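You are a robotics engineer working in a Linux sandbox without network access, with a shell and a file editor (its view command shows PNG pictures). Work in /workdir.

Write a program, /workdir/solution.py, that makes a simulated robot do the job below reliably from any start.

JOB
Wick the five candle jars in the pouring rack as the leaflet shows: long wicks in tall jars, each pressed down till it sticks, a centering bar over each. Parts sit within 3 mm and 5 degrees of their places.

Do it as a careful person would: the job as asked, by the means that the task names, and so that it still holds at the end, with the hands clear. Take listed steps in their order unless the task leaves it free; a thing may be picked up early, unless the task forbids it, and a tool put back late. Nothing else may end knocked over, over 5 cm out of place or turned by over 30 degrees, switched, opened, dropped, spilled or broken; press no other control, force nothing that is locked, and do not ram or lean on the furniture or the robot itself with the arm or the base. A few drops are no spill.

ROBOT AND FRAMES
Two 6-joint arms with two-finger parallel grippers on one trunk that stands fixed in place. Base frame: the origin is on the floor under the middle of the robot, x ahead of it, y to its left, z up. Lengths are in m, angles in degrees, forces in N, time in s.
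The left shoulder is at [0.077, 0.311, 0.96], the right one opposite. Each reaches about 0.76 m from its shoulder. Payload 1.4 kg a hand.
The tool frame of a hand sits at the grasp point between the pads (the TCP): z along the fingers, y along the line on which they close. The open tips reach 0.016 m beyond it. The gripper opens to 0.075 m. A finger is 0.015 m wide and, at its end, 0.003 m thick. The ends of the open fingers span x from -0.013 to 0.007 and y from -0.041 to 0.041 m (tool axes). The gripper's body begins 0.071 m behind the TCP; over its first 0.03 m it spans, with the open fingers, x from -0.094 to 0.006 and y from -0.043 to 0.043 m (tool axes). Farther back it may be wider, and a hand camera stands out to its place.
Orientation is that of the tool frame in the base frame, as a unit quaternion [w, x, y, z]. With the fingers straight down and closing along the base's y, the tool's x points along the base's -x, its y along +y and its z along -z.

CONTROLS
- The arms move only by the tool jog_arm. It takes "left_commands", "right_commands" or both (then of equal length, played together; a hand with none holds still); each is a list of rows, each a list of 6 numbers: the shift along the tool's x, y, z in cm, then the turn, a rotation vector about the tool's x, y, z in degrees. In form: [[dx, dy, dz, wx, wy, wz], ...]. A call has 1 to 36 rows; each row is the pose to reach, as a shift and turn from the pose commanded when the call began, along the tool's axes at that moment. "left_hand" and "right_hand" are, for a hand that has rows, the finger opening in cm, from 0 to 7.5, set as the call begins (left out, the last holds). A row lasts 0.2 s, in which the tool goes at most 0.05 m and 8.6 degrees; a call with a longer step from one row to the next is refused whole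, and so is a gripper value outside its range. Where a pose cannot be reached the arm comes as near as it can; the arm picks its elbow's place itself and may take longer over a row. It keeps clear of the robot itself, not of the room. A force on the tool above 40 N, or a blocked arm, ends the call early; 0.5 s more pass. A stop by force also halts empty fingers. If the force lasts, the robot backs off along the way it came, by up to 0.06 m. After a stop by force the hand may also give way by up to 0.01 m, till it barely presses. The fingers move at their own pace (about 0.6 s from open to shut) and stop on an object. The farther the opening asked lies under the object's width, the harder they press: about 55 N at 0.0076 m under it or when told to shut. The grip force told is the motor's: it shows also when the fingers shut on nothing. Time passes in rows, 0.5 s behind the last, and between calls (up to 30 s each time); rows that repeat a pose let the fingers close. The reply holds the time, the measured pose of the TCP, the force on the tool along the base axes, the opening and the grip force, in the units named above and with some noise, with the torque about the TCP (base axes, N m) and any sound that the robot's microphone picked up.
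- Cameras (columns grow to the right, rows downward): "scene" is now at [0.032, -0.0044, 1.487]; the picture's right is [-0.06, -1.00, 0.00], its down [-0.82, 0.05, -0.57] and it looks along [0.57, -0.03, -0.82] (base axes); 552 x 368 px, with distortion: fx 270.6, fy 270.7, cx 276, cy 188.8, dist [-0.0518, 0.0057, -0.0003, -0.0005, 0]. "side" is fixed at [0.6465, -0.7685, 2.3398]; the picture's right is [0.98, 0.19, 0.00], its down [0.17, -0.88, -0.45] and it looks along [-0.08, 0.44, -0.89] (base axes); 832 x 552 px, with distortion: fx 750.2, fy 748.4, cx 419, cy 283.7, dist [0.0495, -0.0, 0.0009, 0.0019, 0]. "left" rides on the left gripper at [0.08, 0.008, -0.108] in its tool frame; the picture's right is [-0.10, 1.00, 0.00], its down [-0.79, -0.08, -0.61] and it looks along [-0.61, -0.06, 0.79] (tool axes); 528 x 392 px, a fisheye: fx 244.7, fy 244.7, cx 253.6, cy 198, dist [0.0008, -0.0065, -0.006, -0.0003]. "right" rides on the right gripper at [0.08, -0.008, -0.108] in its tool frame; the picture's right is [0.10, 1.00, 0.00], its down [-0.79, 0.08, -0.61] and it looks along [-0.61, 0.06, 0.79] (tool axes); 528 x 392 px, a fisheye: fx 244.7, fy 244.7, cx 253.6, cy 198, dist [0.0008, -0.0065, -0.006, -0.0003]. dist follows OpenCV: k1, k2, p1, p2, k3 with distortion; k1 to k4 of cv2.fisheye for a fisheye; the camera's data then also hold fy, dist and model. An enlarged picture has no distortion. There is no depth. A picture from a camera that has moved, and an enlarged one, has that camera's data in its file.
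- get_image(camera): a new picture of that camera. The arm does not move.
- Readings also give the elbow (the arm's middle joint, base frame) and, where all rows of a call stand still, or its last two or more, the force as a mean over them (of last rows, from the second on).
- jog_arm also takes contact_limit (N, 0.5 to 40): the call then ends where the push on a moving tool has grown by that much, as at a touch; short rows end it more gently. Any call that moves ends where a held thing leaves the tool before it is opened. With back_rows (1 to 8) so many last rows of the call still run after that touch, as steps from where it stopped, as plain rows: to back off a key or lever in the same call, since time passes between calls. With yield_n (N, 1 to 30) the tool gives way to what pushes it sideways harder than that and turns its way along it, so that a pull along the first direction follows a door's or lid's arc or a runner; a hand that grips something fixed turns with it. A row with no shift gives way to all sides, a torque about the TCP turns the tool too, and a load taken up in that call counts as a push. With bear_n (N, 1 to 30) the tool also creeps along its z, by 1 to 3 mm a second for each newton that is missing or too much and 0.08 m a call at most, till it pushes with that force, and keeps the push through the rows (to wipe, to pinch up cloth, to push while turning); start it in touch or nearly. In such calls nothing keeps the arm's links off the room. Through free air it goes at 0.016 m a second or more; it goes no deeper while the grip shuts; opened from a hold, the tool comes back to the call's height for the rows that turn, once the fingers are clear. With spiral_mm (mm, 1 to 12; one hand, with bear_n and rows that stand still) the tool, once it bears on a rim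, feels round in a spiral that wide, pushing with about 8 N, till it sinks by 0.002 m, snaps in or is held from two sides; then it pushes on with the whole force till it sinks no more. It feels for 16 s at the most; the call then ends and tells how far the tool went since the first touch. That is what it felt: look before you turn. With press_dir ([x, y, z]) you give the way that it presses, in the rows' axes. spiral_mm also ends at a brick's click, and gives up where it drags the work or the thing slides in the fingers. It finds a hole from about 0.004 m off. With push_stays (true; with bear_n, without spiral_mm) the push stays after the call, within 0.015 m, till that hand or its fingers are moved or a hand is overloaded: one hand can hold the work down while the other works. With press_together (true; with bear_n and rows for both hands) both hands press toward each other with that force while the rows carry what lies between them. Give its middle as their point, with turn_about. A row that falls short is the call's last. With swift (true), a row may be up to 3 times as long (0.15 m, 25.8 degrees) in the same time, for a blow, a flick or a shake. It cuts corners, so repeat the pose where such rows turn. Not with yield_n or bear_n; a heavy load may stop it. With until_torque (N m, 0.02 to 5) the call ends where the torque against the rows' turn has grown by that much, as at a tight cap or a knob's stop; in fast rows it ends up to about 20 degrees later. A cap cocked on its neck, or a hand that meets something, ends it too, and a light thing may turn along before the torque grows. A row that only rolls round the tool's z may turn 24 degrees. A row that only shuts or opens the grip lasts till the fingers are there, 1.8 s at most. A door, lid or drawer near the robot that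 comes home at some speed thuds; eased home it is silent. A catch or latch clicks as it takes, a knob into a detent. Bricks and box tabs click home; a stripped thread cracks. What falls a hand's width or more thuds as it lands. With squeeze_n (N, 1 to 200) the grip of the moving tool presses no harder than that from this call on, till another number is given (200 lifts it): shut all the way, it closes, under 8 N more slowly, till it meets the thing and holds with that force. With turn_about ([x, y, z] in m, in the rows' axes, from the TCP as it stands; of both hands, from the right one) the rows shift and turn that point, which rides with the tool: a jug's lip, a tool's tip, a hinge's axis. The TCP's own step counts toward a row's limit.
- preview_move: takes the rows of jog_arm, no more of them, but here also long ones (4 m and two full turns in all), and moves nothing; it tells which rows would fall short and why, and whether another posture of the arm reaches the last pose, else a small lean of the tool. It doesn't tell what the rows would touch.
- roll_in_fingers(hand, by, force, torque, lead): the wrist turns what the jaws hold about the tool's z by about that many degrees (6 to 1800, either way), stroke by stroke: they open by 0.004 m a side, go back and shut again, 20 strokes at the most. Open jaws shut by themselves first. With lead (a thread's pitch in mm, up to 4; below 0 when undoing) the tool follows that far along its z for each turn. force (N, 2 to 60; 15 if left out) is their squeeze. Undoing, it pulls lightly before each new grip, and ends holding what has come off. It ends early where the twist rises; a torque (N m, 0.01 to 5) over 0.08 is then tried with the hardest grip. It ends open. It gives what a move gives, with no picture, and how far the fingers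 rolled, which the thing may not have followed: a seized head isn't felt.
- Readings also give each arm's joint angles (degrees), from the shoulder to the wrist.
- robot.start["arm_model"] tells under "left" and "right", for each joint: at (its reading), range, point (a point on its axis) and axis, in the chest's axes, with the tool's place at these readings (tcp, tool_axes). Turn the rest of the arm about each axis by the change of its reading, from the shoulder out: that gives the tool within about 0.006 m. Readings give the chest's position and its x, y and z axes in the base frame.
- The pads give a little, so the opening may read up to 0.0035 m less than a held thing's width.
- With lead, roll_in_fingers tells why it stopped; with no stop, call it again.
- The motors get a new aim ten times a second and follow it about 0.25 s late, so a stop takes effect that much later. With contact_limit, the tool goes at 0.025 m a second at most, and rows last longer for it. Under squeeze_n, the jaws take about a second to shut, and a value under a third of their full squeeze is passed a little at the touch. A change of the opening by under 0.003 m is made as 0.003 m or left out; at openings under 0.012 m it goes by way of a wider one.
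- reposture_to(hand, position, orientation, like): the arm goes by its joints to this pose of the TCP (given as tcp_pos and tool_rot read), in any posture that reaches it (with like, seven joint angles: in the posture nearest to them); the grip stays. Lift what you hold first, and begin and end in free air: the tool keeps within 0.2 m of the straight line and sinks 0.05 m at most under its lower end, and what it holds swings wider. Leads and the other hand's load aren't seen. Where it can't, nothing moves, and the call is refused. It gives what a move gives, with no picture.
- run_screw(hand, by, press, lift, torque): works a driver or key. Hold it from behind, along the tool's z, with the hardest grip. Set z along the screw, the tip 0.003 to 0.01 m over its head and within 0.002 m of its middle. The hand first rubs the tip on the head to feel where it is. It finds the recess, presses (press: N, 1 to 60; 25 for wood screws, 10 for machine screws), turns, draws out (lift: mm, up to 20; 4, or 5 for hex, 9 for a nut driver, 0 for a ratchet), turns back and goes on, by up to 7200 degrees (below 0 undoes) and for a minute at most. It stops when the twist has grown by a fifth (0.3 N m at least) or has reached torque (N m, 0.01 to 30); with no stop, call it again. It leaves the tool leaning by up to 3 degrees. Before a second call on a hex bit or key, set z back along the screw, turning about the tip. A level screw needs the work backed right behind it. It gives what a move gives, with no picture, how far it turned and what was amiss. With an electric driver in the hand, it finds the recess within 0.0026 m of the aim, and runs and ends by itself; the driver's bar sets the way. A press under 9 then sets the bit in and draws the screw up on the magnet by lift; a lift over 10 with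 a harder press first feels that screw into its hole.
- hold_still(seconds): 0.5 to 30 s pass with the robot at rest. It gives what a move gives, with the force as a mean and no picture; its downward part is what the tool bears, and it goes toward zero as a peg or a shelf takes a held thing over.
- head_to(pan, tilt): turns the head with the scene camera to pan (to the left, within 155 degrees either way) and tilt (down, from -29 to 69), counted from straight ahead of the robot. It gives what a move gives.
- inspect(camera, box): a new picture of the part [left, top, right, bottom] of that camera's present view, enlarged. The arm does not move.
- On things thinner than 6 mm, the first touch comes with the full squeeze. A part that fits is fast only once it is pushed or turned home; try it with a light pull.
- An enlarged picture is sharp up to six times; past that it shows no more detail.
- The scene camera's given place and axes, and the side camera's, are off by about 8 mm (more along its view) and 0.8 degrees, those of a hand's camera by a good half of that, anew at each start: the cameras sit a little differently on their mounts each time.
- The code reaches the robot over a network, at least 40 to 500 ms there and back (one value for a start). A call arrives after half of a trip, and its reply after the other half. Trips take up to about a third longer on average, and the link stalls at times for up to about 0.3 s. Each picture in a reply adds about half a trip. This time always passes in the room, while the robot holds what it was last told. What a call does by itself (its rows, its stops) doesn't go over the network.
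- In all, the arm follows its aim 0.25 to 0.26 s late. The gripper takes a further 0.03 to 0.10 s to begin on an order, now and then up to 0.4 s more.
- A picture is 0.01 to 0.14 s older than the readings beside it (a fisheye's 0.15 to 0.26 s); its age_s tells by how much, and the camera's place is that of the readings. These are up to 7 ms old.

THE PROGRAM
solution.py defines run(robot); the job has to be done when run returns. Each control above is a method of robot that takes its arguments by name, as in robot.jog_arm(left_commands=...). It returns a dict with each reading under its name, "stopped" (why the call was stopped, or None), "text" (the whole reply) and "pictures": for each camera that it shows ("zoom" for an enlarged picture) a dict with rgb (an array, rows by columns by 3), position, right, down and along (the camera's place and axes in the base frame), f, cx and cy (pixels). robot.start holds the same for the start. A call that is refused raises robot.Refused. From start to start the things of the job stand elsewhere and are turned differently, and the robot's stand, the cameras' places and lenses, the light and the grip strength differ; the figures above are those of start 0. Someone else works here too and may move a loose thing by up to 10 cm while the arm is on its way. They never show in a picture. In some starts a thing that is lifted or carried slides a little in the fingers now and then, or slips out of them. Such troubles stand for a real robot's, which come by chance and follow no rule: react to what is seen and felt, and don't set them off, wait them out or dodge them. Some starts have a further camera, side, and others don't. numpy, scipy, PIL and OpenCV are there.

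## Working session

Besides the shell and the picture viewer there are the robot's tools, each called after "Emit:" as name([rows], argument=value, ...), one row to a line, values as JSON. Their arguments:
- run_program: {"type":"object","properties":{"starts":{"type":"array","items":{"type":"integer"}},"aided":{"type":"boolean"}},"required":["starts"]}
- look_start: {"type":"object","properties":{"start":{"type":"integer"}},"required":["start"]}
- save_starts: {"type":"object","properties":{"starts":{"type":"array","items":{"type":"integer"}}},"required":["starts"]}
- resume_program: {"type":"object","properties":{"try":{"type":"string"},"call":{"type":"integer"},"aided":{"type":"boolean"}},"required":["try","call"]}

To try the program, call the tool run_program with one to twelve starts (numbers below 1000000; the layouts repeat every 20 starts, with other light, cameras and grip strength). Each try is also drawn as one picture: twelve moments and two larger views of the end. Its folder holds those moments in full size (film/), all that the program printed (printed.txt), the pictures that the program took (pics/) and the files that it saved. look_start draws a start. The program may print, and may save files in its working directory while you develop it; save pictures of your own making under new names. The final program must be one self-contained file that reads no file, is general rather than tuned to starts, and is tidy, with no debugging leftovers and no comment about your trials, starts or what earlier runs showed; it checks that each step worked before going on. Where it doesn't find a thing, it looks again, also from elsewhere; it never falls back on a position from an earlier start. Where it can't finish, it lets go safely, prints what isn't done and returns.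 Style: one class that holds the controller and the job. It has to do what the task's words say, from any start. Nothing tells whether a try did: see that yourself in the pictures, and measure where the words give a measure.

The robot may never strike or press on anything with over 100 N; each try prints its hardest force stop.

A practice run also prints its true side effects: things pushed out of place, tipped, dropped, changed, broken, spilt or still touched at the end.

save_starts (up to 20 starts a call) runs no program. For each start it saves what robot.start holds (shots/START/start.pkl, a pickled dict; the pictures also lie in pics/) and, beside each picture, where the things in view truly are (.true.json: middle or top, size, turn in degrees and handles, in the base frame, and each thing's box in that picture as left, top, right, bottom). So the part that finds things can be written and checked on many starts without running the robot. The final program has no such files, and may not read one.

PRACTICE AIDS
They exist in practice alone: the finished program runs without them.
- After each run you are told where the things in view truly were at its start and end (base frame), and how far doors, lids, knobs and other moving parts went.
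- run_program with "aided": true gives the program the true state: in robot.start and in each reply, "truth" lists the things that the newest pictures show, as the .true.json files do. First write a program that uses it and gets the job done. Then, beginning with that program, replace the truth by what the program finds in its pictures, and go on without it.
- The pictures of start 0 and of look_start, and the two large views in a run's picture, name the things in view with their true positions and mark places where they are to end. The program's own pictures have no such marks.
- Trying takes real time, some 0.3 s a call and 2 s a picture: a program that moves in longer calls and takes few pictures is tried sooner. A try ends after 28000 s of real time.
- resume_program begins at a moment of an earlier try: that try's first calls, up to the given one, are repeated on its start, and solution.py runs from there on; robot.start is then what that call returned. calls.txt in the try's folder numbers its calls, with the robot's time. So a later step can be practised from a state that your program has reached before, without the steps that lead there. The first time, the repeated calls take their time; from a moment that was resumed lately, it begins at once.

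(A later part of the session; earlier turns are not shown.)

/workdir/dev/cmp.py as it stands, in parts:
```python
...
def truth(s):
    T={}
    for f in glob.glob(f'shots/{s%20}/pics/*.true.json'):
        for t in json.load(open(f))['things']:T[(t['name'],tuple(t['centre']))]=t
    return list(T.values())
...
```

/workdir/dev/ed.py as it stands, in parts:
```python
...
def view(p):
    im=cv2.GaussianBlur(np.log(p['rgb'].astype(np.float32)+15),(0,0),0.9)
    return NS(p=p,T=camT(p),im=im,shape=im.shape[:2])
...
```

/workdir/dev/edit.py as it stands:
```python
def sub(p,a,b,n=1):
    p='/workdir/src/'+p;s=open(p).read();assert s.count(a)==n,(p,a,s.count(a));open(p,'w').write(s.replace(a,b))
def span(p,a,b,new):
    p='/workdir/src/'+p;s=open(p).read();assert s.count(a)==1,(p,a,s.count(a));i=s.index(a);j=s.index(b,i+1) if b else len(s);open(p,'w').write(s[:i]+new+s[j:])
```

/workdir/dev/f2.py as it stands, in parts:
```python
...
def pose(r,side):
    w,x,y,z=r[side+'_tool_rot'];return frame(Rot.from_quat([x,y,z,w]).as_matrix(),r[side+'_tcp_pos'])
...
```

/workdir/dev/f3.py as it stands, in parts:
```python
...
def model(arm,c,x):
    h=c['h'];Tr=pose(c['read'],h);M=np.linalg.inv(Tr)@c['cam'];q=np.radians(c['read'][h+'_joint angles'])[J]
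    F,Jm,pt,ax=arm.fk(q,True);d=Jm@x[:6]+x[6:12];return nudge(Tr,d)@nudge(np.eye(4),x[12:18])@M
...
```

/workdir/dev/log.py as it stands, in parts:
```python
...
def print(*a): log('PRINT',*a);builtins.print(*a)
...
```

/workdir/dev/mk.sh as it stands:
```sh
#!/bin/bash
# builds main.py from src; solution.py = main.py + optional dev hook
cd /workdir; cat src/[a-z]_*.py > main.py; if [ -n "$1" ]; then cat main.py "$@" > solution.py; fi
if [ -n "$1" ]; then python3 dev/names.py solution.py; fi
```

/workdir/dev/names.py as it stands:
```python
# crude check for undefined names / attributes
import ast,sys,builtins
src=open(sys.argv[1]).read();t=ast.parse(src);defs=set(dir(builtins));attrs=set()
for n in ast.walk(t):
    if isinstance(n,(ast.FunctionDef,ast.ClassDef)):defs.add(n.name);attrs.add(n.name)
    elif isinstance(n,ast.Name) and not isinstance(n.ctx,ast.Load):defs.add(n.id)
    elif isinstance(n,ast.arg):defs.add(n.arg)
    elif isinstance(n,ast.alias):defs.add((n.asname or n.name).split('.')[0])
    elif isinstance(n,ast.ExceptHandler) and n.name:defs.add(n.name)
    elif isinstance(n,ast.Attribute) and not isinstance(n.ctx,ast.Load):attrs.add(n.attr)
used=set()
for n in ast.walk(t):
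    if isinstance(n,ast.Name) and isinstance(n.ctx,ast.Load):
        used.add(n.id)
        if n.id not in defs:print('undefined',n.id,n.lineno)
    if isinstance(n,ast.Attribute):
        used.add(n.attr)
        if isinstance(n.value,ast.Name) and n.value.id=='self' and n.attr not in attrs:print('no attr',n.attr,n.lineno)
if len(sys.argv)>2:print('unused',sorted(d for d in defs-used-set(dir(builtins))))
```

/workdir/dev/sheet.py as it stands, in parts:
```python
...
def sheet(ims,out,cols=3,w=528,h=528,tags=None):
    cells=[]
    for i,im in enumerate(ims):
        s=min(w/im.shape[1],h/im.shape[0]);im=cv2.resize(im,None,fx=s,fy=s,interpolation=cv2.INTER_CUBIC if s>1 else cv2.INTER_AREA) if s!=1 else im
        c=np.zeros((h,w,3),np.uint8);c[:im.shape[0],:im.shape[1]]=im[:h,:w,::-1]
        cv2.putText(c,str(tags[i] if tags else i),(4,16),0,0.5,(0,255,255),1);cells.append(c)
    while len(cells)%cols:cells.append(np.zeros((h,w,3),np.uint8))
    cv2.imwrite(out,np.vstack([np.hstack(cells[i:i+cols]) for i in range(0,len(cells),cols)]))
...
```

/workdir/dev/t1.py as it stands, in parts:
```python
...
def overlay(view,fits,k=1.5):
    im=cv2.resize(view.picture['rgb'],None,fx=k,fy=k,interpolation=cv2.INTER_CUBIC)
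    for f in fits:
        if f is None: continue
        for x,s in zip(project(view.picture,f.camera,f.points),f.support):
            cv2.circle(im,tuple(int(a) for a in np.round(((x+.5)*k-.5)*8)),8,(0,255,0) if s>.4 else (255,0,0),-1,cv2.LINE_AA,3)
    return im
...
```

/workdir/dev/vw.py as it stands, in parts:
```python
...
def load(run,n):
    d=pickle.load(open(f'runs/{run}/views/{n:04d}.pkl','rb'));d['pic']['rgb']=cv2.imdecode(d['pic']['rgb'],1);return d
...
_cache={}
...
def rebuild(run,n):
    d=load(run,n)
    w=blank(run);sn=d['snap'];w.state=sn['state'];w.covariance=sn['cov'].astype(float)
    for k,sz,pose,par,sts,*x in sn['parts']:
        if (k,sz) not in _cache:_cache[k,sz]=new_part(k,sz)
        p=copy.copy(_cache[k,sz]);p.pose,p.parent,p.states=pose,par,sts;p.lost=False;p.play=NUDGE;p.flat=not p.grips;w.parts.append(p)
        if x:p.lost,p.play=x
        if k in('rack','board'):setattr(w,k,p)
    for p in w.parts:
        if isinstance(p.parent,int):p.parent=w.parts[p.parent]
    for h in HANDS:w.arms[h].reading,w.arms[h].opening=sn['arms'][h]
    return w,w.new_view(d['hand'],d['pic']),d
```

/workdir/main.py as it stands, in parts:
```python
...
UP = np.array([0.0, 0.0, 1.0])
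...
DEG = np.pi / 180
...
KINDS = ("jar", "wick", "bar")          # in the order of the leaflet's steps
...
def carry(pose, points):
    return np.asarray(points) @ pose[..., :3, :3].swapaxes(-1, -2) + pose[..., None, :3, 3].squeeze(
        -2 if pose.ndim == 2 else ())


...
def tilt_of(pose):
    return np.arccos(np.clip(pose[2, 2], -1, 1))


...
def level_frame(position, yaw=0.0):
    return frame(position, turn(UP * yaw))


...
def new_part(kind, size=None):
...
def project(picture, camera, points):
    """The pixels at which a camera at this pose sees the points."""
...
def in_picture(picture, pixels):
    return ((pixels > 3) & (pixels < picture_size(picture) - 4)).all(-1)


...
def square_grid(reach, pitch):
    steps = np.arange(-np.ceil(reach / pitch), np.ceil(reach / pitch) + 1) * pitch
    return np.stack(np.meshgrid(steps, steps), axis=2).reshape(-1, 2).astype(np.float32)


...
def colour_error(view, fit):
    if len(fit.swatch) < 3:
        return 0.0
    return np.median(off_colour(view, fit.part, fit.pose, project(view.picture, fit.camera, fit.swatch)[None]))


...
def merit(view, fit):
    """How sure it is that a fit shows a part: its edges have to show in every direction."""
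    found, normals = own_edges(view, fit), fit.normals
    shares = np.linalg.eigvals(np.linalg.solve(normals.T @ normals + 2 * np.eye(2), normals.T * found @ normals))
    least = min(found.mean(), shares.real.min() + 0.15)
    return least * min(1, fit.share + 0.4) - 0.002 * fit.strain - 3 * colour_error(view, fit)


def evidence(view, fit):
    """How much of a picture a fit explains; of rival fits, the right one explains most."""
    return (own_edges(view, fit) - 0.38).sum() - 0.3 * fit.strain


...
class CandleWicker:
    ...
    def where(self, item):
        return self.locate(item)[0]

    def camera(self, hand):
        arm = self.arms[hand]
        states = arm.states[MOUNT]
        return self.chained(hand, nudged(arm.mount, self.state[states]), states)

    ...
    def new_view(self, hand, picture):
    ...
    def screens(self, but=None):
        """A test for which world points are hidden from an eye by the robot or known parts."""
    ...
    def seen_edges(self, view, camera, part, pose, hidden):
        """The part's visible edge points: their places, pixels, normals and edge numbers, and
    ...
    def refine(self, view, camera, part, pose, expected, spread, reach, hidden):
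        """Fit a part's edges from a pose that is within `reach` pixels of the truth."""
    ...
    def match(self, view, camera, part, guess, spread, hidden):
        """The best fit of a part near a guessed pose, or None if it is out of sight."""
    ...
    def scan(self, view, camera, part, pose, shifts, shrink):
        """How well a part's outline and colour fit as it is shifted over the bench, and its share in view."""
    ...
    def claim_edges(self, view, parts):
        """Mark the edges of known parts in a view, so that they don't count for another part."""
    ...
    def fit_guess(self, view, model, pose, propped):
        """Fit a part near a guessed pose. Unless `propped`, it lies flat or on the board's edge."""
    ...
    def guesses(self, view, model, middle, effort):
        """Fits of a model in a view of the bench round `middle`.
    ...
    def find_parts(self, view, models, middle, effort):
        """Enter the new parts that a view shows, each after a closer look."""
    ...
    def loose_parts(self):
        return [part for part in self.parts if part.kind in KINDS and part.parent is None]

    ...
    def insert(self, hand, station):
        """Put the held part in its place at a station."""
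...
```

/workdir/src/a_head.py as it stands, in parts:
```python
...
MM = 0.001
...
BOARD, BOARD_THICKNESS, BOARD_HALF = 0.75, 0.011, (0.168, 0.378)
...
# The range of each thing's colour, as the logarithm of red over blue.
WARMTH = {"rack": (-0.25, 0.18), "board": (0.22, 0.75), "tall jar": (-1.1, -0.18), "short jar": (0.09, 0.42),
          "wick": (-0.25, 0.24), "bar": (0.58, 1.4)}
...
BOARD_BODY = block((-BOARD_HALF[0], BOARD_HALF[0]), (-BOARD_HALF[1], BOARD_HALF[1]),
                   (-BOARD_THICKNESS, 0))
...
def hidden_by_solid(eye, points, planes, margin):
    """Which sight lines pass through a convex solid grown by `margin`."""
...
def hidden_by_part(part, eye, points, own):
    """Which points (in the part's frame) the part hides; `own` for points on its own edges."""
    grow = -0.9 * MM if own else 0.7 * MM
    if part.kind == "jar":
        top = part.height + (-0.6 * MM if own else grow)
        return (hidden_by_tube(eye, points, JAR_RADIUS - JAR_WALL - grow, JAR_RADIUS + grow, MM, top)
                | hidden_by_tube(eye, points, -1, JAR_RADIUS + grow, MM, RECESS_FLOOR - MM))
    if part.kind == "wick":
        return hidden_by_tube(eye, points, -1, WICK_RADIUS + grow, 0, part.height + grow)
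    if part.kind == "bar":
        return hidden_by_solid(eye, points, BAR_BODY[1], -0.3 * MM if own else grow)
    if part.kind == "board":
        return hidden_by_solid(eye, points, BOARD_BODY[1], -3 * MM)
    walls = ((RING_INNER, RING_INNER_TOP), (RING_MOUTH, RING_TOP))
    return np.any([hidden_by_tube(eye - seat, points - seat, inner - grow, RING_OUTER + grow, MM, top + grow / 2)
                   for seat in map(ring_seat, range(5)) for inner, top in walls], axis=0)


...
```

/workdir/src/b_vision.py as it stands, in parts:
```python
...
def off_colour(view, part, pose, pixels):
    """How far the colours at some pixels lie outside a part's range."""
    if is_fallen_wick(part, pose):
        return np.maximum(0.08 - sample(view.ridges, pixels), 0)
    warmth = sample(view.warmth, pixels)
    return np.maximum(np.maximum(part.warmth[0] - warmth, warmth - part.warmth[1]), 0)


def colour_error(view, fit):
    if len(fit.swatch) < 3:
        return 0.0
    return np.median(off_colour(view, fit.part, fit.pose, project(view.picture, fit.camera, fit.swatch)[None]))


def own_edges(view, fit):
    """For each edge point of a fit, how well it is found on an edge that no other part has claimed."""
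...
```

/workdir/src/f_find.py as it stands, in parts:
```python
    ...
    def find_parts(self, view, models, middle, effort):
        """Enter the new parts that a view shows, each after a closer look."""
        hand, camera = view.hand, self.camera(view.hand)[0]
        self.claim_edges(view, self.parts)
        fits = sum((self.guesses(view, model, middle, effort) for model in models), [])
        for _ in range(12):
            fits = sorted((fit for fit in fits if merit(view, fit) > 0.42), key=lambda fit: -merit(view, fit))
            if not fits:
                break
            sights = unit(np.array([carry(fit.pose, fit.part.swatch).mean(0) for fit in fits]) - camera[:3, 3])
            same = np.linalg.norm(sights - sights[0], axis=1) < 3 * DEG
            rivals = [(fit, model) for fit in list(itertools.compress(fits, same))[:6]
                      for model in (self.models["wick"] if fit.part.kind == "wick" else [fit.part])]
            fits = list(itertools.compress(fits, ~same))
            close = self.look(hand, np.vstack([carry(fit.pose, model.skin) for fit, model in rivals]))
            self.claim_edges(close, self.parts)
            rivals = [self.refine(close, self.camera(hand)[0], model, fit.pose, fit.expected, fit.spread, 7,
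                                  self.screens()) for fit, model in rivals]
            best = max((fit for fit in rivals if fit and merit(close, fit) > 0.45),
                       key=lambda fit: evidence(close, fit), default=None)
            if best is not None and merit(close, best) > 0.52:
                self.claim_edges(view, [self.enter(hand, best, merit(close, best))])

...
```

```bash
cd /workdir; export OMP_NUM_THREADS=1; cat > dev/t33.py <<'EOF'
# offline bench of finding: recorded search views + recorded close-ups
from vw import *
import glob,re
def ps(T):return f"{np.round(T[:3,3]*1000).astype(int)} t{tilt_of(T)/DEG:.0f}"
def cases(run):
    lines=open(f'runs/{run}/out.txt').read().split('\n');last=None;out=[];cur=None;first=None;sp=None
    for l in lines:
        if l.startswith('FILL'):first=last+1;break
        if m:=re.match(r'  SEARCH_PATCH .* (\d) \[\d+s\]',l):sp=int(m[1])
        if l.startswith('  VERIFY'):sp=None;cur=None
        if l.startswith('    jog'):cur=None
        if m:=re.match(r'    view (\d+)',l):
            last=int(m[1])
            if cur:cur[2].append(last)
        if l.startswith('  look_over') and 'none' not in l and sp is not None:cur=(last,sp,[]);out.append(cur);sp=None
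    return out,first
def bench(run,names):
    cs,first=cases(run);wt,_,_=rebuild(run,first);truth=[(p.name,wt.where(p),p) for p in wt.loose_parts() if p.name in names]
    if run=='020_start642':truth.append(('tall jar',level_frame((.2755,.2505,.75)),new_part('jar','tall')))
    for n,eff,closes in cs:
        d=load(run,n);mid=d['note'];known=[x[2][:3,3] for x in d['snap']['parts'] if x[0] in KINDS]
        todo=[(nm,T,p) for nm,T,p in truth if nm in names and np.abs(T[:2,3]-mid[:2]).max()<.16 and not any(np.linalg.norm(k[:2]-T[:2,3])<.03 for k in known)]
        if not todo:continue
        w,v,d=rebuild(run,n);cam=w.camera(v.hand)[0]
        todo=[t for t in todo if w.seen_edges(v,cam,t[2],t[1],w.screens()).share>.7]
        if not todo:continue
        pics=[load(run,c)['pic'] for c in closes];pics=[p for p in pics];missing=[]
        class Skip(Exception):pass
        def look(hand,points):
            best=None
            for p in pics:
                px=project(p,w.camera(hand)[0],points);sh=in_picture(p,px).mean()
                if sh>.85 and (best is None or (sh,p['f'])>best[0]):best=((sh,p['f']),p)
            if best is None:
                missing.append(points.mean(0));return w.new_view(hand,v.picture)
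            return w.new_view(hand,best[1])
        w.look=look;before=list(w.parts);bel={};oe=w.enter
        def enter(h,f,b):
            p=oe(h,f,b);bel[id(p)]=b;return p
        w.enter=enter
        w.find_parts(v,[m for ms in w.models.values() for m in ms if m.name in {t[0] for t in todo}],mid,eff)
        new=[p for p in w.parts if not any(p is q for q in before)];used=set()
        for nm,T,p in todo:
            mt=carry(T,UP*p.height/2);near=[q for q in new if np.linalg.norm(carry(w.where(q),UP*q.height/2)-mt)<.04]
            nc=any(np.linalg.norm(x-mt)<.04 for x in missing)
            if near:
                q=near[0];used.add(id(q));Q=w.where(q);e=np.linalg.norm(carry(Q,UP*q.height/2)-mt)*1000;a=np.degrees(np.arccos(np.clip(Q[:3,2]@T[:3,2],-1,1)))
                r='OK' if e<5 and a<4 and q.name==nm else 'FLIP' if e<5 and a>170 else 'BAD'
                r+=f' {bel[id(q)]:.2f} e{e:.0f} a{a:.0f}'
            else:r='MISS'
            print(run,n,'eff',eff,nm,ps(T),'noclose' if nc else 'close',r,flush=True)
        for q in new:
            if id(q) not in used and not any(np.linalg.norm(carry(w.where(q),UP*q.height/2)-carry(T,UP*p.height/2))<.02 for _,T,p in truth):print(run,n,'eff',eff,'FALSE',q.name,ps(w.where(q)),f'{bel[id(q)]:.2f}',flush=True)
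if __name__=='__main__':
    names=sys.argv[1].split(',');k,N=int(sys.argv[2]),int(sys.argv[3])
    runs=[r[5:] for r in sorted(glob.glob('runs/01[6-9]_*')+glob.glob('runs/020_*'))]
    for run in runs[k::N]:bench(run,names);_cache.pop(run,None) if False else None
EOF
sed -i 's/;_cache.pop(run,None) if False else None//' dev/t33.py; bash dev/mk.sh; (timeout 570 python dev/t33.py 'tall jar' 0 2 > v/A0.txt 2>&1 & timeout 570 python dev/t33.py 'tall jar' 1 2 > v/A1.txt 2>&1; wait); cat v/A0.txt v/A1.txt | wc -l; cat v/A0.txt v/A1.txt | grep -v 'close OK' | sort; tail -1 v/A0.txt v/A1.txt
```

```text
138
016_start2 48 eff 0 tall jar [277 250 750] t0 close MISS
016_start2 69 eff 1 tall jar [277 250 750] t0 close MISS
016_start3 43 eff 0 tall jar [566 417 750] t0 close MISS
016_start5 54 eff 0 tall jar [487 377 750] t0 close MISS
016_start6 40 eff 0 tall jar [343 234 750] t0 close BAD 0.56 e6 a3
016_start7 34 eff 0 tall jar [418 160 750] t1 close MISS
016_start9 31 eff 0 tall jar [231  51 750] t0 close BAD 0.60 e5 a1
017_start18 37 eff 0 tall jar [409 180 750] t0 close MISS
017_start18 51 eff 0 tall jar [338 290 750] t0 close MISS
017_start19 41 eff 0 tall jar [417 315 746] t16 noclose MISS
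017_start76 36 eff 0 tall jar [474 269 750] t0 close MISS
017_start76 46 eff 0 tall jar [460 351 817] t180 close FLIP 0.68 e1 a180
017_start76 56 eff 1 tall jar [460 351 817] t180 close FLIP 0.80 e2 a180
018_start122 44 eff 0 tall jar [279 252 750] t0 close MISS
018_start143 45 eff 0 tall jar [402 316 750] t0 close MISS
018_start164 33 eff 0 tall jar [284 207 750] t0 close BAD 0.53 e6 a4
018_start164 45 eff 0 tall jar [266 428 749] t26 close MISS
018_start227 34 eff 0 tall jar [422 160 750] t0 close MISS
018_start269 29 eff 0 tall jar [229  52 750] t0 close MISS
018_start290 35 eff 0 tall jar [241  72 750] t0 close BAD 0.54 e8 a3
018_start316 39 eff 0 tall jar [474 270 750] t0 close MISS
018_start316 72 eff 1 tall jar [459 352 750] t0 close MISS
019_start411 33 eff 0 tall jar [232 181 750] t0 close BAD 0.59 e8 a3
019_start474 44 eff 0 tall jar [496 450 739] t0 close MISS
019_start538 34 eff 0 tall jar [415 181 750] t0 close MISS
019_start538 45 eff 0 tall jar [346 292 750] t0 noclose MISS
019_start538 73 eff 1 tall jar [346 292 750] t0 close BAD 0.54 e6 a177
019_start561 36 eff 0 tall jar [369 176 750] t0 close MISS
019_start587 35 eff 0 tall jar [419 159 750] t0 close MISS
020_start642 35 eff 0 tall jar [274  23 750] t0 close BAD 0.55 e8 a3
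020_start642 61 eff 1 tall jar [276 250 750] t0 close MISS
020_start642 84 eff 2 tall jar [276 250 750] t0 close BAD 0.56 e20 a175
020_start663 33 eff 0 tall jar [405 317 750] t0 close MISS
020_start684 34 eff 0 tall jar [282 204 750] t0 close MISS
020_start684 47 eff 0 tall jar [265 426 749] t26 close MISS
020_start684 66 eff 1 tall jar [265 426 749] t26 close MISS
020_start726 38 eff 0 tall jar [342 234 750] t0 close BAD 0.54 e4 a4
020_start750 35 eff 0 tall jar [240  70 750] t0 close BAD 0.62 e7 a3
020_start776 43 eff 0 tall jar [471 269 750] t0 close MISS
020_start776 51 eff 0 tall jar [456 350 750] t0 close MISS
020_start827 41 eff 0 tall jar [418 159 750] t0 close MISS
020_start848 36 eff 0 tall jar [394  19 750] t0 close MISStail: option used in invalid context -- 1
```

```bash
cd /workdir; export OMP_NUM_THREADS=1; cp -r src src_020; python - <<'EOF'
import sys;sys.path.insert(0,'dev')
from edit import *
sub('a_head.py',"""        return hidden_by_solid(eye, points, BOARD_BODY[1], -3 * MM)""",
"""        return hidden_by_solid(eye, points, BOARD_BODY[1], -3 * MM) & (np.abs(points[:, :2]) > BOARD_HALF).any(1)""")
EOF
bash dev/mk.sh; (timeout 570 python dev/t33.py 'tall jar' 0 2 > v/B0.txt 2>&1 & timeout 570 python dev/t33.py 'tall jar' 1 2 > v/B1.txt 2>&1; wait); cat v/B0.txt v/B1.txt | wc -l; cat v/B0.txt v/B1.txt | grep -v 'close OK' | sort
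```

```text
138
016_start10 35 eff 0 tall jar [241  71 750] t0 close BAD 0.54 e9 a3
016_start2 48 eff 0 tall jar [277 250 750] t0 close MISS
016_start5 54 eff 0 tall jar [487 377 750] t0 close MISS
016_start7 34 eff 0 tall jar [418 160 750] t1 close MISS
017_start18 37 eff 0 tall jar [409 180 750] t0 close MISS
017_start18 51 eff 0 tall jar [338 290 750] t0 close MISS
017_start19 41 eff 0 tall jar [417 315 746] t16 noclose MISS
017_start76 36 eff 0 tall jar [474 269 750] t0 close MISS
017_start76 46 eff 0 tall jar [460 351 817] t180 close FLIP 0.66 e1 a180
017_start76 56 eff 1 tall jar [460 351 817] t180 close FLIP 0.80 e2 a180
018_start143 45 eff 0 tall jar [402 316 750] t0 close MISS
018_start164 33 eff 0 tall jar [284 207 750] t0 close MISS
018_start164 45 eff 0 tall jar [266 428 749] t26 close MISS
018_start227 34 eff 0 tall jar [422 160 750] t0 close MISS
018_start316 39 eff 0 tall jar [474 270 750] t0 close MISS
018_start316 72 eff 1 tall jar [459 352 750] t0 close BAD 0.52 e6 a178
019_start411 33 eff 0 tall jar [232 181 750] t0 close MISS
019_start474 44 eff 0 tall jar [496 450 739] t0 close MISS
019_start517 34 eff 0 tall jar [ 241 -198  750] t0 close BAD 0.52 e5 a3
019_start538 34 eff 0 tall jar [415 181 750] t0 close MISS
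019_start538 45 eff 0 tall jar [346 292 750] t0 noclose MISS
019_start538 73 eff 1 tall jar [346 292 750] t0 close MISS
019_start561 36 eff 0 tall jar [369 176 750] t0 close MISS
019_start587 35 eff 0 tall jar [419 159 750] t0 close MISS
019_start608 30 eff 0 tall jar [395  18 750] t0 close MISS
019_start629 38 eff 0 tall jar [230  52 750] t0 close MISS
020_start642 35 eff 0 tall jar [274  23 750] t0 close MISS
020_start642 46 eff 0 tall jar [276 250 750] t0 close MISS
020_start642 61 eff 1 tall jar [276 250 750] t0 close MISS
020_start642 73 eff 1 tall jar [276 250 750] t0 close MISS
020_start642 84 eff 2 tall jar [276 250 750] t0 close BAD 0.53 e12 a2
020_start684 34 eff 0 tall jar [282 204 750] t0 close MISS
020_start684 47 eff 0 tall jar [265 426 749] t26 close MISS
020_start684 58 eff 1 tall jar [282 204 750] t0 close BAD 0.52 e6 a4
020_start684 66 eff 1 tall jar [265 426 749] t26 close MISS
020_start726 38 eff 0 tall jar [342 234 750] t0 close BAD 0.55 e4 a4
020_start776 43 eff 0 tall jar [471 269 750] t0 close MISS
020_start776 51 eff 0 tall jar [456 350 750] t0 close MISS
020_start827 41 eff 0 tall jar [418 159 750] t0 close MISS
020_start848 29 eff 0 tall jar [394  19 750] t0 close MISS
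020_start848 36 eff 0 tall jar [394  19 750] t0 close BAD 0.52 e8 a3
```

```bash
cd /workdir; export OMP_NUM_THREADS=1; cat > dev/t34.py <<'EOF'
from t33 import *
ims=[]
for run,n,xy in (('016_start5',54,(487,377)),('016_start7',34,(418,160)),('017_start18',37,(409,180)),('017_start76',36,(474,269)),('018_start143',45,(402,316)),('019_start474',44,(496,450)),('019_start561',36,(369,176)),('019_start608',30,(395,18)),('020_start684',47,(265,426))):
    cs,first=cases(run);wt,_,_=rebuild(run,first);p=min(wt.loose_parts(),key=lambda p:np.linalg.norm(wt.where(p)[:2,3]*1000-xy));T=wt.where(p)
    w,v,d=rebuild(run,n);cam=w.camera(v.hand)[0];w.claim_edges(v,w.parts);p=new_part('jar','tall')
    eff,closes=[c[1:] for c in cs if c[0]==n][0]
    pics=[load(run,c)['pic'] for c in closes];pic=max(pics,key=lambda q:(in_picture(q,project(q,cam,carry(T,p.skin))).mean()>.85,q['f']));cv=w.new_view(v.hand,pic);w.claim_edges(cv,w.parts)
    sp=np.diag([2*MM]*3+[.7*DEG]*3)**2
    ft=w.match(v,cam,p,T,sp,w.screens());fc=w.match(cv,cam,p,T,sp,w.screens())
    print(run,n,ps(T),f'true: wide q{ft.quality:.2f} m{merit(v,ft):.2f} close q{fc.quality:.2f} m{merit(cv,fc):.2f} ev{evidence(cv,fc):.0f} f{v.picture["f"]:.0f}/{pic["f"]:.0f}',ps(fc.pose))
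    fits=w.guesses(v,p,d['note'],eff);fits.sort(key=lambda f:-merit(v,f));bad=None
    for f in fits[:4]:
        if np.linalg.norm(f.pose[:3,3]-T[:3,3])>.08:continue
        s=f'    q{f.quality:.2f} s{f.strain:.0f} m{merit(v,f):.2f} {ps(f.pose)}'
        g=w.refine(cv,cam,p,f.pose,f.expected,f.spread,7,w.screens());bad=bad or g
        if g:s+=f' -> q{g.quality:.2f} m{merit(cv,g):.2f} {ps(g.pose)}'
        g=w.fit_guess(cv,p,f.pose,False)
        if g:s+=f' => q{g.quality:.2f} m{merit(cv,g):.2f} ev{evidence(cv,g):.0f} {ps(g.pose)}'
        print(s)
    ims.append(overlay(cv,[bad] if bad else [],1.5))
sheet(ims,'v/a.png',5,380,380)
EOF
python dev/t34.py
```

```text
016_start5 54 [487 377 750] t0 true: wide q0.61 m0.52 close q0.74 m0.74 ev55 f346/1444 [489 377 749] t0
    q0.45 s16 m0.41 [482 381 752] t1 -> q0.42 m0.38 [480 379 754] t1 => q0.75 m0.73 ev53 [489 377 749] t0
    q0.28 s3 m0.28 [503 376 750] t1 -> q0.30 m0.30 [503 375 750] t0 => q0.76 m0.69 ev47 [489 377 749] t0
    q0.24 s1 m0.24 [454 379 751] t0 -> q0.27 m0.26 [456 379 750] t1 => q0.29 m0.26 ev-18 [459 385 752] t1
016_start7 34 [418 160 750] t1 true: wide q0.61 m0.56 close q0.77 m0.77 ev50 f367/1323 [420 160 749] t0
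    q0.48 s3 m0.48 [415 160 751] t1 -> q0.75 m0.73 [419 160 749] t0 => q0.76 m0.75 ev46 [420 159 750] t0
    q0.54 s9 m-0.57 [487 185 751] t2 -> q0.49 m-0.78 [490 186 751] t2 => q0.51 m-0.74 ev19 [490 185 751] t2
017_start18 37 [409 180 750] t0 true: wide q0.66 m0.60 close q0.77 m0.77 ev59 f339/1207 [410 181 749] t0
    q0.51 s6 m0.50 [404 179 751] t1 -> q0.75 m0.72 [409 181 749] t0 => q0.76 m0.75 ev55 [410 180 749] t0
017_start76 36 [474 269 750] t0 true: wide q0.66 m0.60 close q0.71 m0.71 ev50 f361/1239 [474 269 751] t0
    q0.54 s13 m0.52 [477 269 749] t1 -> q0.72 m0.71 [474 269 751] t1 => q0.73 m0.72 ev53 [474 269 751] t1
    q0.27 s14 m-1.27 [429 243 753] t2 -> q0.24 m-1.41 [427 243 752] t1 => q0.26 m-0.85 ev-19 [433 245 753] t2Traceback (most recent call last):
  File "/workdir/dev/t34.py", line 10, in <module>
    print(run,n,ps(T),f'true: wide q{ft.quality:.2f} m{merit(v,ft):.2f} close q{fc.quality:.2f} m{merit(cv,fc):.2f} ev{evidence(cv,fc):.0f} f{v.picture["f"]:.0f}/{pic["f"]:.0f}',ps(fc.pose))
                                                                                ^^^^^^^^^^
AttributeError: 'NoneType' object has no attribute 'quality'
```

View /workdir/v/a.png

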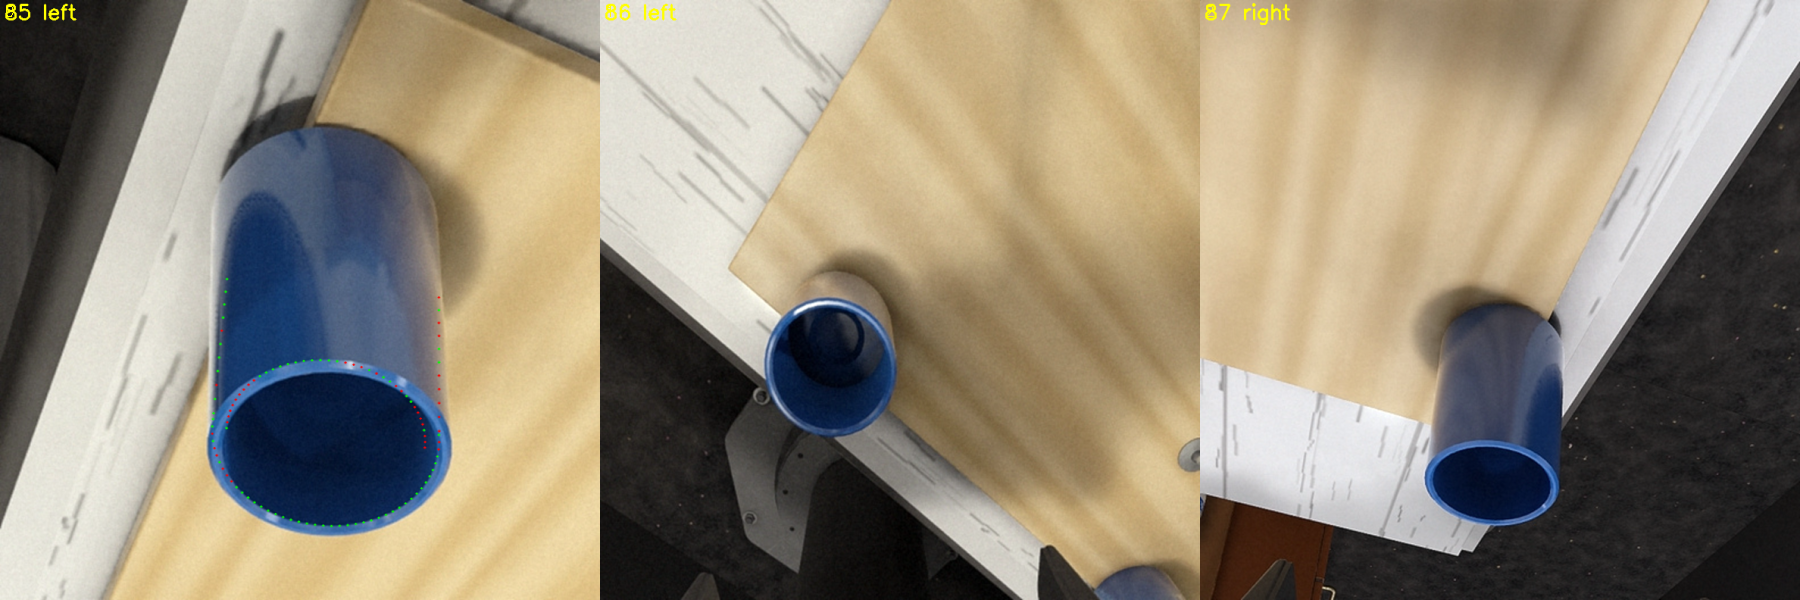

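```bash
cd /workdir; export OMP_NUM_THREADS=1; diff -r src src_020 | head; python - <<'EOF'
import sys;sys.path.insert(0,'dev')
from edit import *
sub('f_find.py',"""            rivals = [self.refine(close, self.camera(hand)[0], model, fit.pose, fit.expected, fit.spread, 7,
                                  self.screens()) for fit, model in rivals]
            best = max((fit for fit in rivals if fit and merit(close, fit) > 0.45),
""","""            closer = [self.refine(close, self.camera(hand)[0], model, fit.pose, fit.expected, fit.spread, 7,
                                  self.screens()) for fit, model in rivals]
            closer += [self.fit_guess(close, model, fit.pose, False) for fit, model in rivals if model.kind == "jar"]
            best = max((fit for fit in closer if fit and merit(close, fit) > 0.45),
""")
EOF
bash dev/mk.sh; (timeout 570 python dev/t33.py 'tall jar' 0 2 > v/C0.txt 2>&1 & timeout 570 python dev/t33.py 'tall jar' 1 2 > v/C1.txt 2>&1; wait); cat v/C0.txt v/C1.txt | wc -l; cat v/C0.txt v/C1.txt | grep -v 'close OK' | sort
```

```text
diff -r src/a_head.py src_020/a_head.py
283c283
<         return hidden_by_solid(eye, points, BOARD_BODY[1], -3 * MM) & (np.abs(points[:, :2]) > BOARD_HALF).any(1)
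---
>         return hidden_by_solid(eye, points, BOARD_BODY[1], -3 * MM)
138
016_start9 31 eff 0 tall jar [231  51 750] t0 close BAD 0.63 e5 a1
017_start18 51 eff 0 tall jar [338 290 750] t0 close MISS
017_start19 41 eff 0 tall jar [417 315 746] t16 noclose MISS
017_start76 46 eff 0 tall jar [460 351 817] t180 close FLIP 0.68 e1 a180
017_start76 56 eff 1 tall jar [460 351 817] t180 close FLIP 0.82 e2 a180
018_start143 45 eff 0 tall jar [402 316 750] t0 close MISS
018_start316 48 eff 0 tall jar [459 352 750] t0 close MISS
019_start474 44 eff 0 tall jar [496 450 739] t0 close MISS
019_start538 34 eff 0 tall jar [415 181 750] t0 close MISS
019_start538 45 eff 0 tall jar [346 292 750] t0 noclose MISS
019_start561 36 eff 0 tall jar [369 176 750] t0 close MISS
020_start684 66 eff 1 tall jar [265 426 749] t26 close MISS
020_start827 41 eff 0 tall jar [418 159 750] t0 close MISS
```

```bash
cd /workdir; export OMP_NUM_THREADS=1; cat > dev/t34.py <<'EOF'
from t33 import *
ims=[]
for run,n,xy in (('017_start18',51,(338,290)),('017_start19',41,(417,315)),('018_start143',45,(402,316)),('018_start316',48,(459,352)),('019_start474',44,(496,450)),('019_start538',34,(415,181)),('019_start538',45,(346,292)),('019_start561',36,(369,176)),('020_start684',66,(265,426)),('020_start827',41,(418,159))):
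    cs,first=cases(run);wt,_,_=rebuild(run,first);p=min(wt.loose_parts(),key=lambda p:np.linalg.norm(wt.where(p)[:2,3]*1000-xy));T=wt.where(p)
    w,v,d=rebuild(run,n);cam=w.camera(v.hand)[0];w.claim_edges(v,w.parts);p=new_part('jar','tall')
    eff,closes=[c[1:] for c in cs if c[0]==n][0]
    sp=np.diag([2*MM]*3+[.7*DEG]*3)**2
    ft=w.match(v,cam,p,T,sp,w.screens())
    print(run,n,ps(T),f'true: wide q{ft.quality:.2f} m{merit(v,ft):.2f} v{ft.share:.2f} col{colour_error(v,ft):.2f} f{v.picture["f"]:.0f} scan',w.scan(v,cam,p,ft.pose,square_grid(.001,.001),3)[0].max().round(2))
    fits=w.guesses(v,p,d['note'],eff);fits.sort(key=lambda f:-merit(v,f));near=[f for f in fits if np.linalg.norm(f.pose[:3,3]-T[:3,3])<.04]
    for f in near[:3]:print(f'    q{f.quality:.2f} s{f.strain:.0f} m{merit(v,f):.2f} col{colour_error(v,f):.2f} {ps(f.pose)}')
    im=overlay(v,near[:1],3);c=(project(v.picture,cam,carry(T,UP*.03))*3).astype(int);im=np.pad(im,((200,200),(200,200),(0,0)));ims.append(im[c[1]:c[1]+400,c[0]:c[0]+400].copy())
sheet(ims,'v/a.png',5,380,380)
EOF
python dev/t34.py
```

```text
017_start18 51 [338 290 750] t0 true: wide q0.56 m0.29 v1.00 col0.04 f331 scan 0.41
    q0.73 s29 m0.24 col0.07 [344 295 736] t2
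    q0.74 s10 m0.24 col0.09 [345 295 735] t2
017_start19 41 [417 315 746] t16 true: wide q0.77 m0.37 v1.00 col0.12 f350 scan 0.47
    q0.79 s6 m0.42 col0.10 [416 317 743] t16
    q0.78 s21 m0.37 col0.11 [417 317 744] t16
018_start143 45 [402 316 750] t0 true: wide q0.80 m0.29 v1.00 col0.17 f350 scan 0.35
    q0.80 s5 m0.37 col0.14 [401 318 749] t0
018_start316 48 [459 352 750] t0 true: wide q0.55 m0.48 v1.00 col0.00 f343 scan 0.88
    q0.48 s11 m0.46 col0.00 [458 350 750] t1
019_start474 44 [496 450 739] t0 true: wide q0.80 m0.63 v1.00 col0.06 f344 scan 0.45
    q0.80 s3 m0.52 col0.09 [496 450 738] t0
    q0.45 s16 m0.26 col0.05 [470 439 745] t20
019_start538 34 [415 181 750] t0 true: wide q0.48 m0.46 v1.00 col0.00 f356 scan 0.68
    q0.40 s7 m0.39 col0.00 [407 175 751] t1
019_start538 45 [346 292 750] t0 true: wide q0.43 m0.31 v1.00 col0.02 f347 scan 0.46
    q0.66 s29 m0.44 col0.02 [356 300 728] t3
    q0.65 s49 m0.42 col0.01 [356 300 728] t3
019_start561 36 [369 176 750] t0 true: wide q0.73 m0.69 v1.00 col0.01 f342 scan 0.49
    q0.73 s9 m0.68 col0.01 [368 175 748] t0
    q0.44 s8 m0.15 col0.09 [354 174 751] t11
    q0.28 s3 m0.08 col0.07 [386 164 750] t1
020_start684 66 [265 426 749] t26 true: wide q0.59 m0.53 v1.00 col0.00 f266 scan 0.57
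    q0.50 s5 m0.45 col0.00 [250 402 742] t24
    q0.51 s20 m0.42 col0.00 [251 401 739] t23
    q0.48 s22 m0.40 col0.00 [257 424 737] t15
020_start827 41 [418 159 750] t0 true: wide q0.52 m0.51 v1.00 col0.00 f352 scan 0.78
    q0.43 s6 m0.42 col0.00 [416 159 750] t2
```

View /workdir/v/a.png

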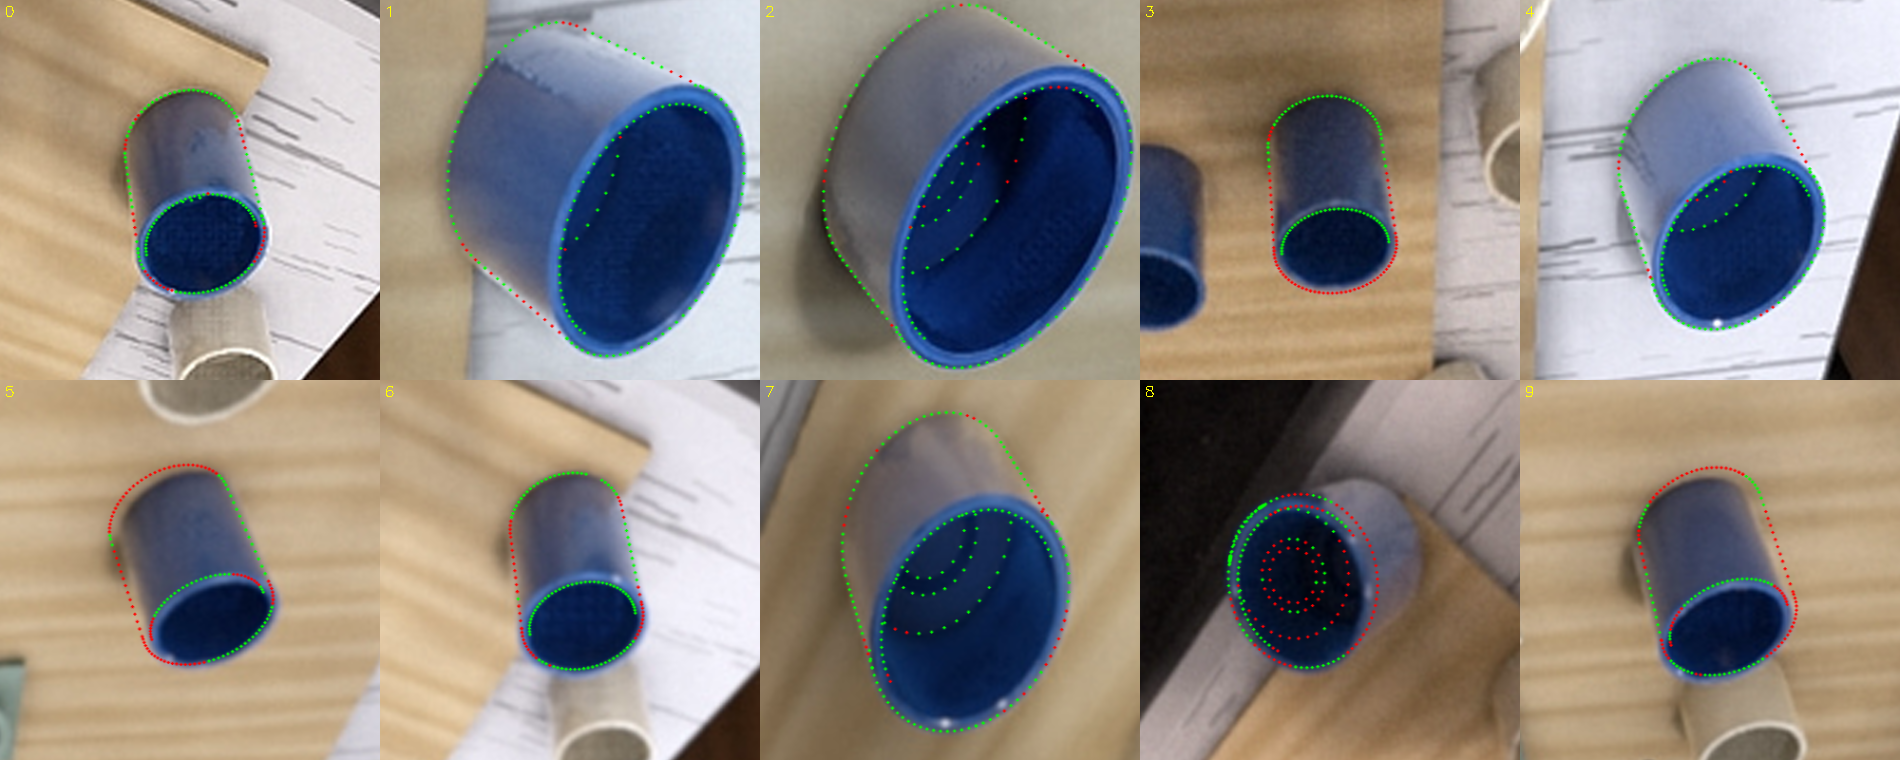

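```bash
cd /workdir; export OMP_NUM_THREADS=1; python - <<'EOF'
import sys;sys.path.insert(0,'dev')
from edit import *
sub('a_head.py','"tall jar": (-1.1, -0.18)','"tall jar": (-1.6, -0.18)')
sub('b_vision.py',"""def colour_error(view, fit):
    if len(fit.swatch) < 3:
        return 0.0
    return np.median(off_colour(view, fit.part, fit.pose, project(view.picture, fit.camera, fit.swatch)[None]))
""","""def colour_error(view, fit):
    \"\"\"How far a fit's colour is off. A tall jar's wall mirrors the bench, so only its bluest points count.\"\"\"
    if len(fit.swatch) < 3:
        return 0.0
    errors = off_colour(view, fit.part, fit.pose, project(view.picture, fit.camera, fit.swatch)[None])
    return np.quantile(errors, 0.25 if fit.part.name == "tall jar" else 0.5)
""")
sub('f_find.py',"""        for _ in range(12):
            fits = sorted((fit for fit in fits if merit(view, fit) > 0.42), key=lambda fit: -merit(view, fit))
""","""        for _ in range(12):
            fits = sorted((fit for fit in fits if merit(view, fit) > (0.34 if fit.part.kind == "jar" else 0.42)),
                          key=lambda fit: -merit(view, fit))
""")
EOF
sed -i 's/p.pose,p.parent,p.states=pose,par,sts;/p.pose,p.parent,p.states=pose,par,sts;/' dev/vw.py
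bash dev/mk.sh; (timeout 570 python dev/t33.py 'tall jar,short jar' 0 2 > v/D0.txt 2>&1 & timeout 570 python dev/t33.py 'tall jar,short jar' 1 2 > v/D1.txt 2>&1; wait); cat v/D0.txt v/D1.txt | wc -l; cat v/D0.txt v/D1.txt | grep -v 'close OK' | sort; tail -qn1 v/D0.txt v/D1.txt
```

```text
280
016_start5 26 eff 0 short jar [ 732 -169  754] t39 close MISS
016_start9 31 eff 0 tall jar [231  51 750] t0 close BAD 0.63 e5 a1
017_start18 51 eff 0 tall jar [338 290 750] t0 noclose MISS
017_start27 26 eff 0 short jar [ 691 -241  751] t43 close MISS
017_start27 31 eff 0 short jar [ 691 -241  751] t43 close BAD 0.52 e5 a8
017_start76 46 eff 0 tall jar [460 351 817] t180 close FLIP 0.70 e1 a180
017_start76 56 eff 1 tall jar [460 351 817] t180 close FLIP 0.82 e2 a180
018_start143 48 eff 0 short jar [549 497 739] t0 close MISS
018_start164 45 eff 0 tall jar [266 428 749] t26 close MISS
019_start538 45 eff 0 tall jar [346 292 750] t0 noclose BAD 0.53 e29 a4
020_start684 66 eff 1 tall jar [265 426 749] t26 close FLIP 0.74 e2 a179
020_start726 42 eff 0 short jar [589 265 750] t0 close OK 0.80 e2 a0
020_start750 35 eff 0 tall jar [240  70 750] t0 close OK 0.72 e1 a0
```

```bash
cd /workdir; export OMP_NUM_THREADS=1; diff -r src src_020 | grep -c '^[<>]'; (timeout 570 python dev/t33.py 'tall wick,short wick' 0 2 > v/E0.txt 2>&1 & timeout 570 python dev/t33.py 'tall wick,short wick' 1 2 > v/E1.txt 2>&1; wait); cat v/E0.txt v/E1.txt | wc -l; cat v/E0.txt v/E1.txt | grep -v 'close OK' | sort; tail -qn1 v/E0.txt v/E1.txt
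```

```text
16
348
016_start10 31 eff 0 tall wick [298 -43 750] t0 close MISS
016_start10 35 eff 0 short wick [299  12 750] t0 close MISS
016_start10 35 eff 0 short wick [299  67 750] t0 close MISS
016_start10 35 eff 0 tall wick [298 -43 750] t0 close MISS
016_start10 69 eff 1 FALSE tall wick [225 -71 760] t96 0.63
016_start13 34 eff 0 short wick [286 171 750] t0 close MISS
016_start13 34 eff 0 short wick [287 117 750] t0 close MISS
016_start13 68 eff 1 FALSE tall wick [215 -24 759] t106 0.59
016_start15 34 eff 0 short wick [315  17 750] t0 close MISS
016_start8 32 eff 0 short wick [447  57 750] t0 close MISS
016_start9 36 eff 0 short wick [299 120 750] t0 close MISS
017_start19 35 eff 0 short wick [355  70 750] t0 close BAD 0.70 e10 a0
017_start19 35 eff 0 short wick [356  16 750] t0 close MISS
017_start25 30 eff 0 tall wick [453  51 750] t0 close BAD 0.78 e9 a0
017_start33 32 eff 0 short wick [218 -21 755] t92 close MISS
017_start33 36 eff 0 FALSE short wick [219  27 754] t11 0.56
017_start33 36 eff 0 short wick [218 -21 755] t92 noclose MISS
017_start33 36 eff 0 short wick [289 116 750] t0 close MISS
017_start33 58 eff 1 short wick [218 -21 755] t92 noclose BAD 0.59 e10 a1
017_start33 62 eff 1 short wick [218 -21 755] t92 close BAD 0.57 e13 a165
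017_start50 29 eff 0 short wick [225 -71 746] t80 close MISS
017_start50 29 eff 0 short wick [297  13 750] t0 close MISS
017_start50 29 eff 0 tall wick [297 -42 750] t0 close MISS
017_start50 34 eff 0 short wick [297  13 750] t0 close MISS
017_start50 34 eff 0 tall wick [297 -42 750] t0 close MISS
017_start50 49 eff 1 short wick [225 -71 746] t80 close MISS
017_start64 33 eff 0 short wick [349 223 750] t0 close MISS
017_start92 30 eff 0 tall wick [302   2 750] t0 close MISS
017_start92 34 eff 0 tall wick [302   2 750] t0 close MISS
018_start143 30 eff 0 FALSE short wick [277  31 752] t10 0.54
018_start143 30 eff 0 short wick [353 109 750] t0 close BAD 0.68 e7 a1
018_start143 35 eff 0 short wick [352 219 750] t0 close BAD 0.69 e10 a0
018_start248 32 eff 0 short wick [448  56 750] t0 close MISS
018_start269 34 eff 0 short wick [298 121 750] t0 close MISS
018_start290 30 eff 0 short wick [298  13 750] t0 close MISS
018_start290 35 eff 0 short wick [299  68 750] t0 close MISS
018_start290 35 eff 0 tall wick [297 -42 750] t0 close MISS
018_start316 34 eff 0 tall wick [446   6 750] t0 close BAD 0.73 e9 a0
019_start411 33 eff 0 short wick [291 120 750] t0 close MISS
019_start432 31 eff 0 tall wick [302   2 750] t0 close MISS
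019_start432 34 eff 0 short wick [303 112 750] t0 close MISS
019_start432 34 eff 0 tall wick [302   2 750] t0 close MISS
019_start432 67 eff 1 FALSE short wick [225  63 760] t94 0.55
019_start495 35 eff 0 short wick [314  17 750] t0 close MISS
019_start517 39 eff 0 short wick [309  20 750] t0 close BAD 0.65 e6 a1
019_start538 30 eff 0 short wick [389 -33 750] t0 close BAD 0.69 e9 a0
019_start587 31 eff 0 short wick [406 -32 750] t0 close BAD 0.70 e9 a0
019_start608 30 eff 0 short wick [448  57 750] t0 close MISS
019_start629 38 eff 0 short wick [298 120 750] t0 close MISS
020_start750 30 eff 0 short wick [225 -72 745] t81 close MISS
020_start750 30 eff 0 short wick [298  12 750] t0 close MISS
020_start750 30 eff 0 tall wick [297 -43 750] t0 close MISS
020_start750 35 eff 0 tall wick [297 -43 750] t0 close MISS
020_start750 60 eff 1 short wick [225 -72 745] t81 close BAD 0.53 e18 a25
020_start812 30 eff 0 tall wick [303   3 750] t0 close MISS
020_start812 34 eff 0 short wick [302 113 750] t0 close MISS
020_start812 34 eff 0 tall wick [303   3 750] t0 close MISS
020_start848 29 eff 0 short wick [448  57 750] t0 close MISS
020_start848 60 eff 1 tall wick [448   3 750] t0 close MISS
020_start848 65 eff 1 tall wick [448   3 750] t0 close MISS
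020_start848 96 eff 1 tall wick [448   3 750] t0 close MISS
020_start848 104 eff 1 tall wick [448   3 750] t0 close OK 0.76 e2 a0
020_start861 35 eff 0 short wick [410  63 750] t0 close OK 0.81 e1 a0
```

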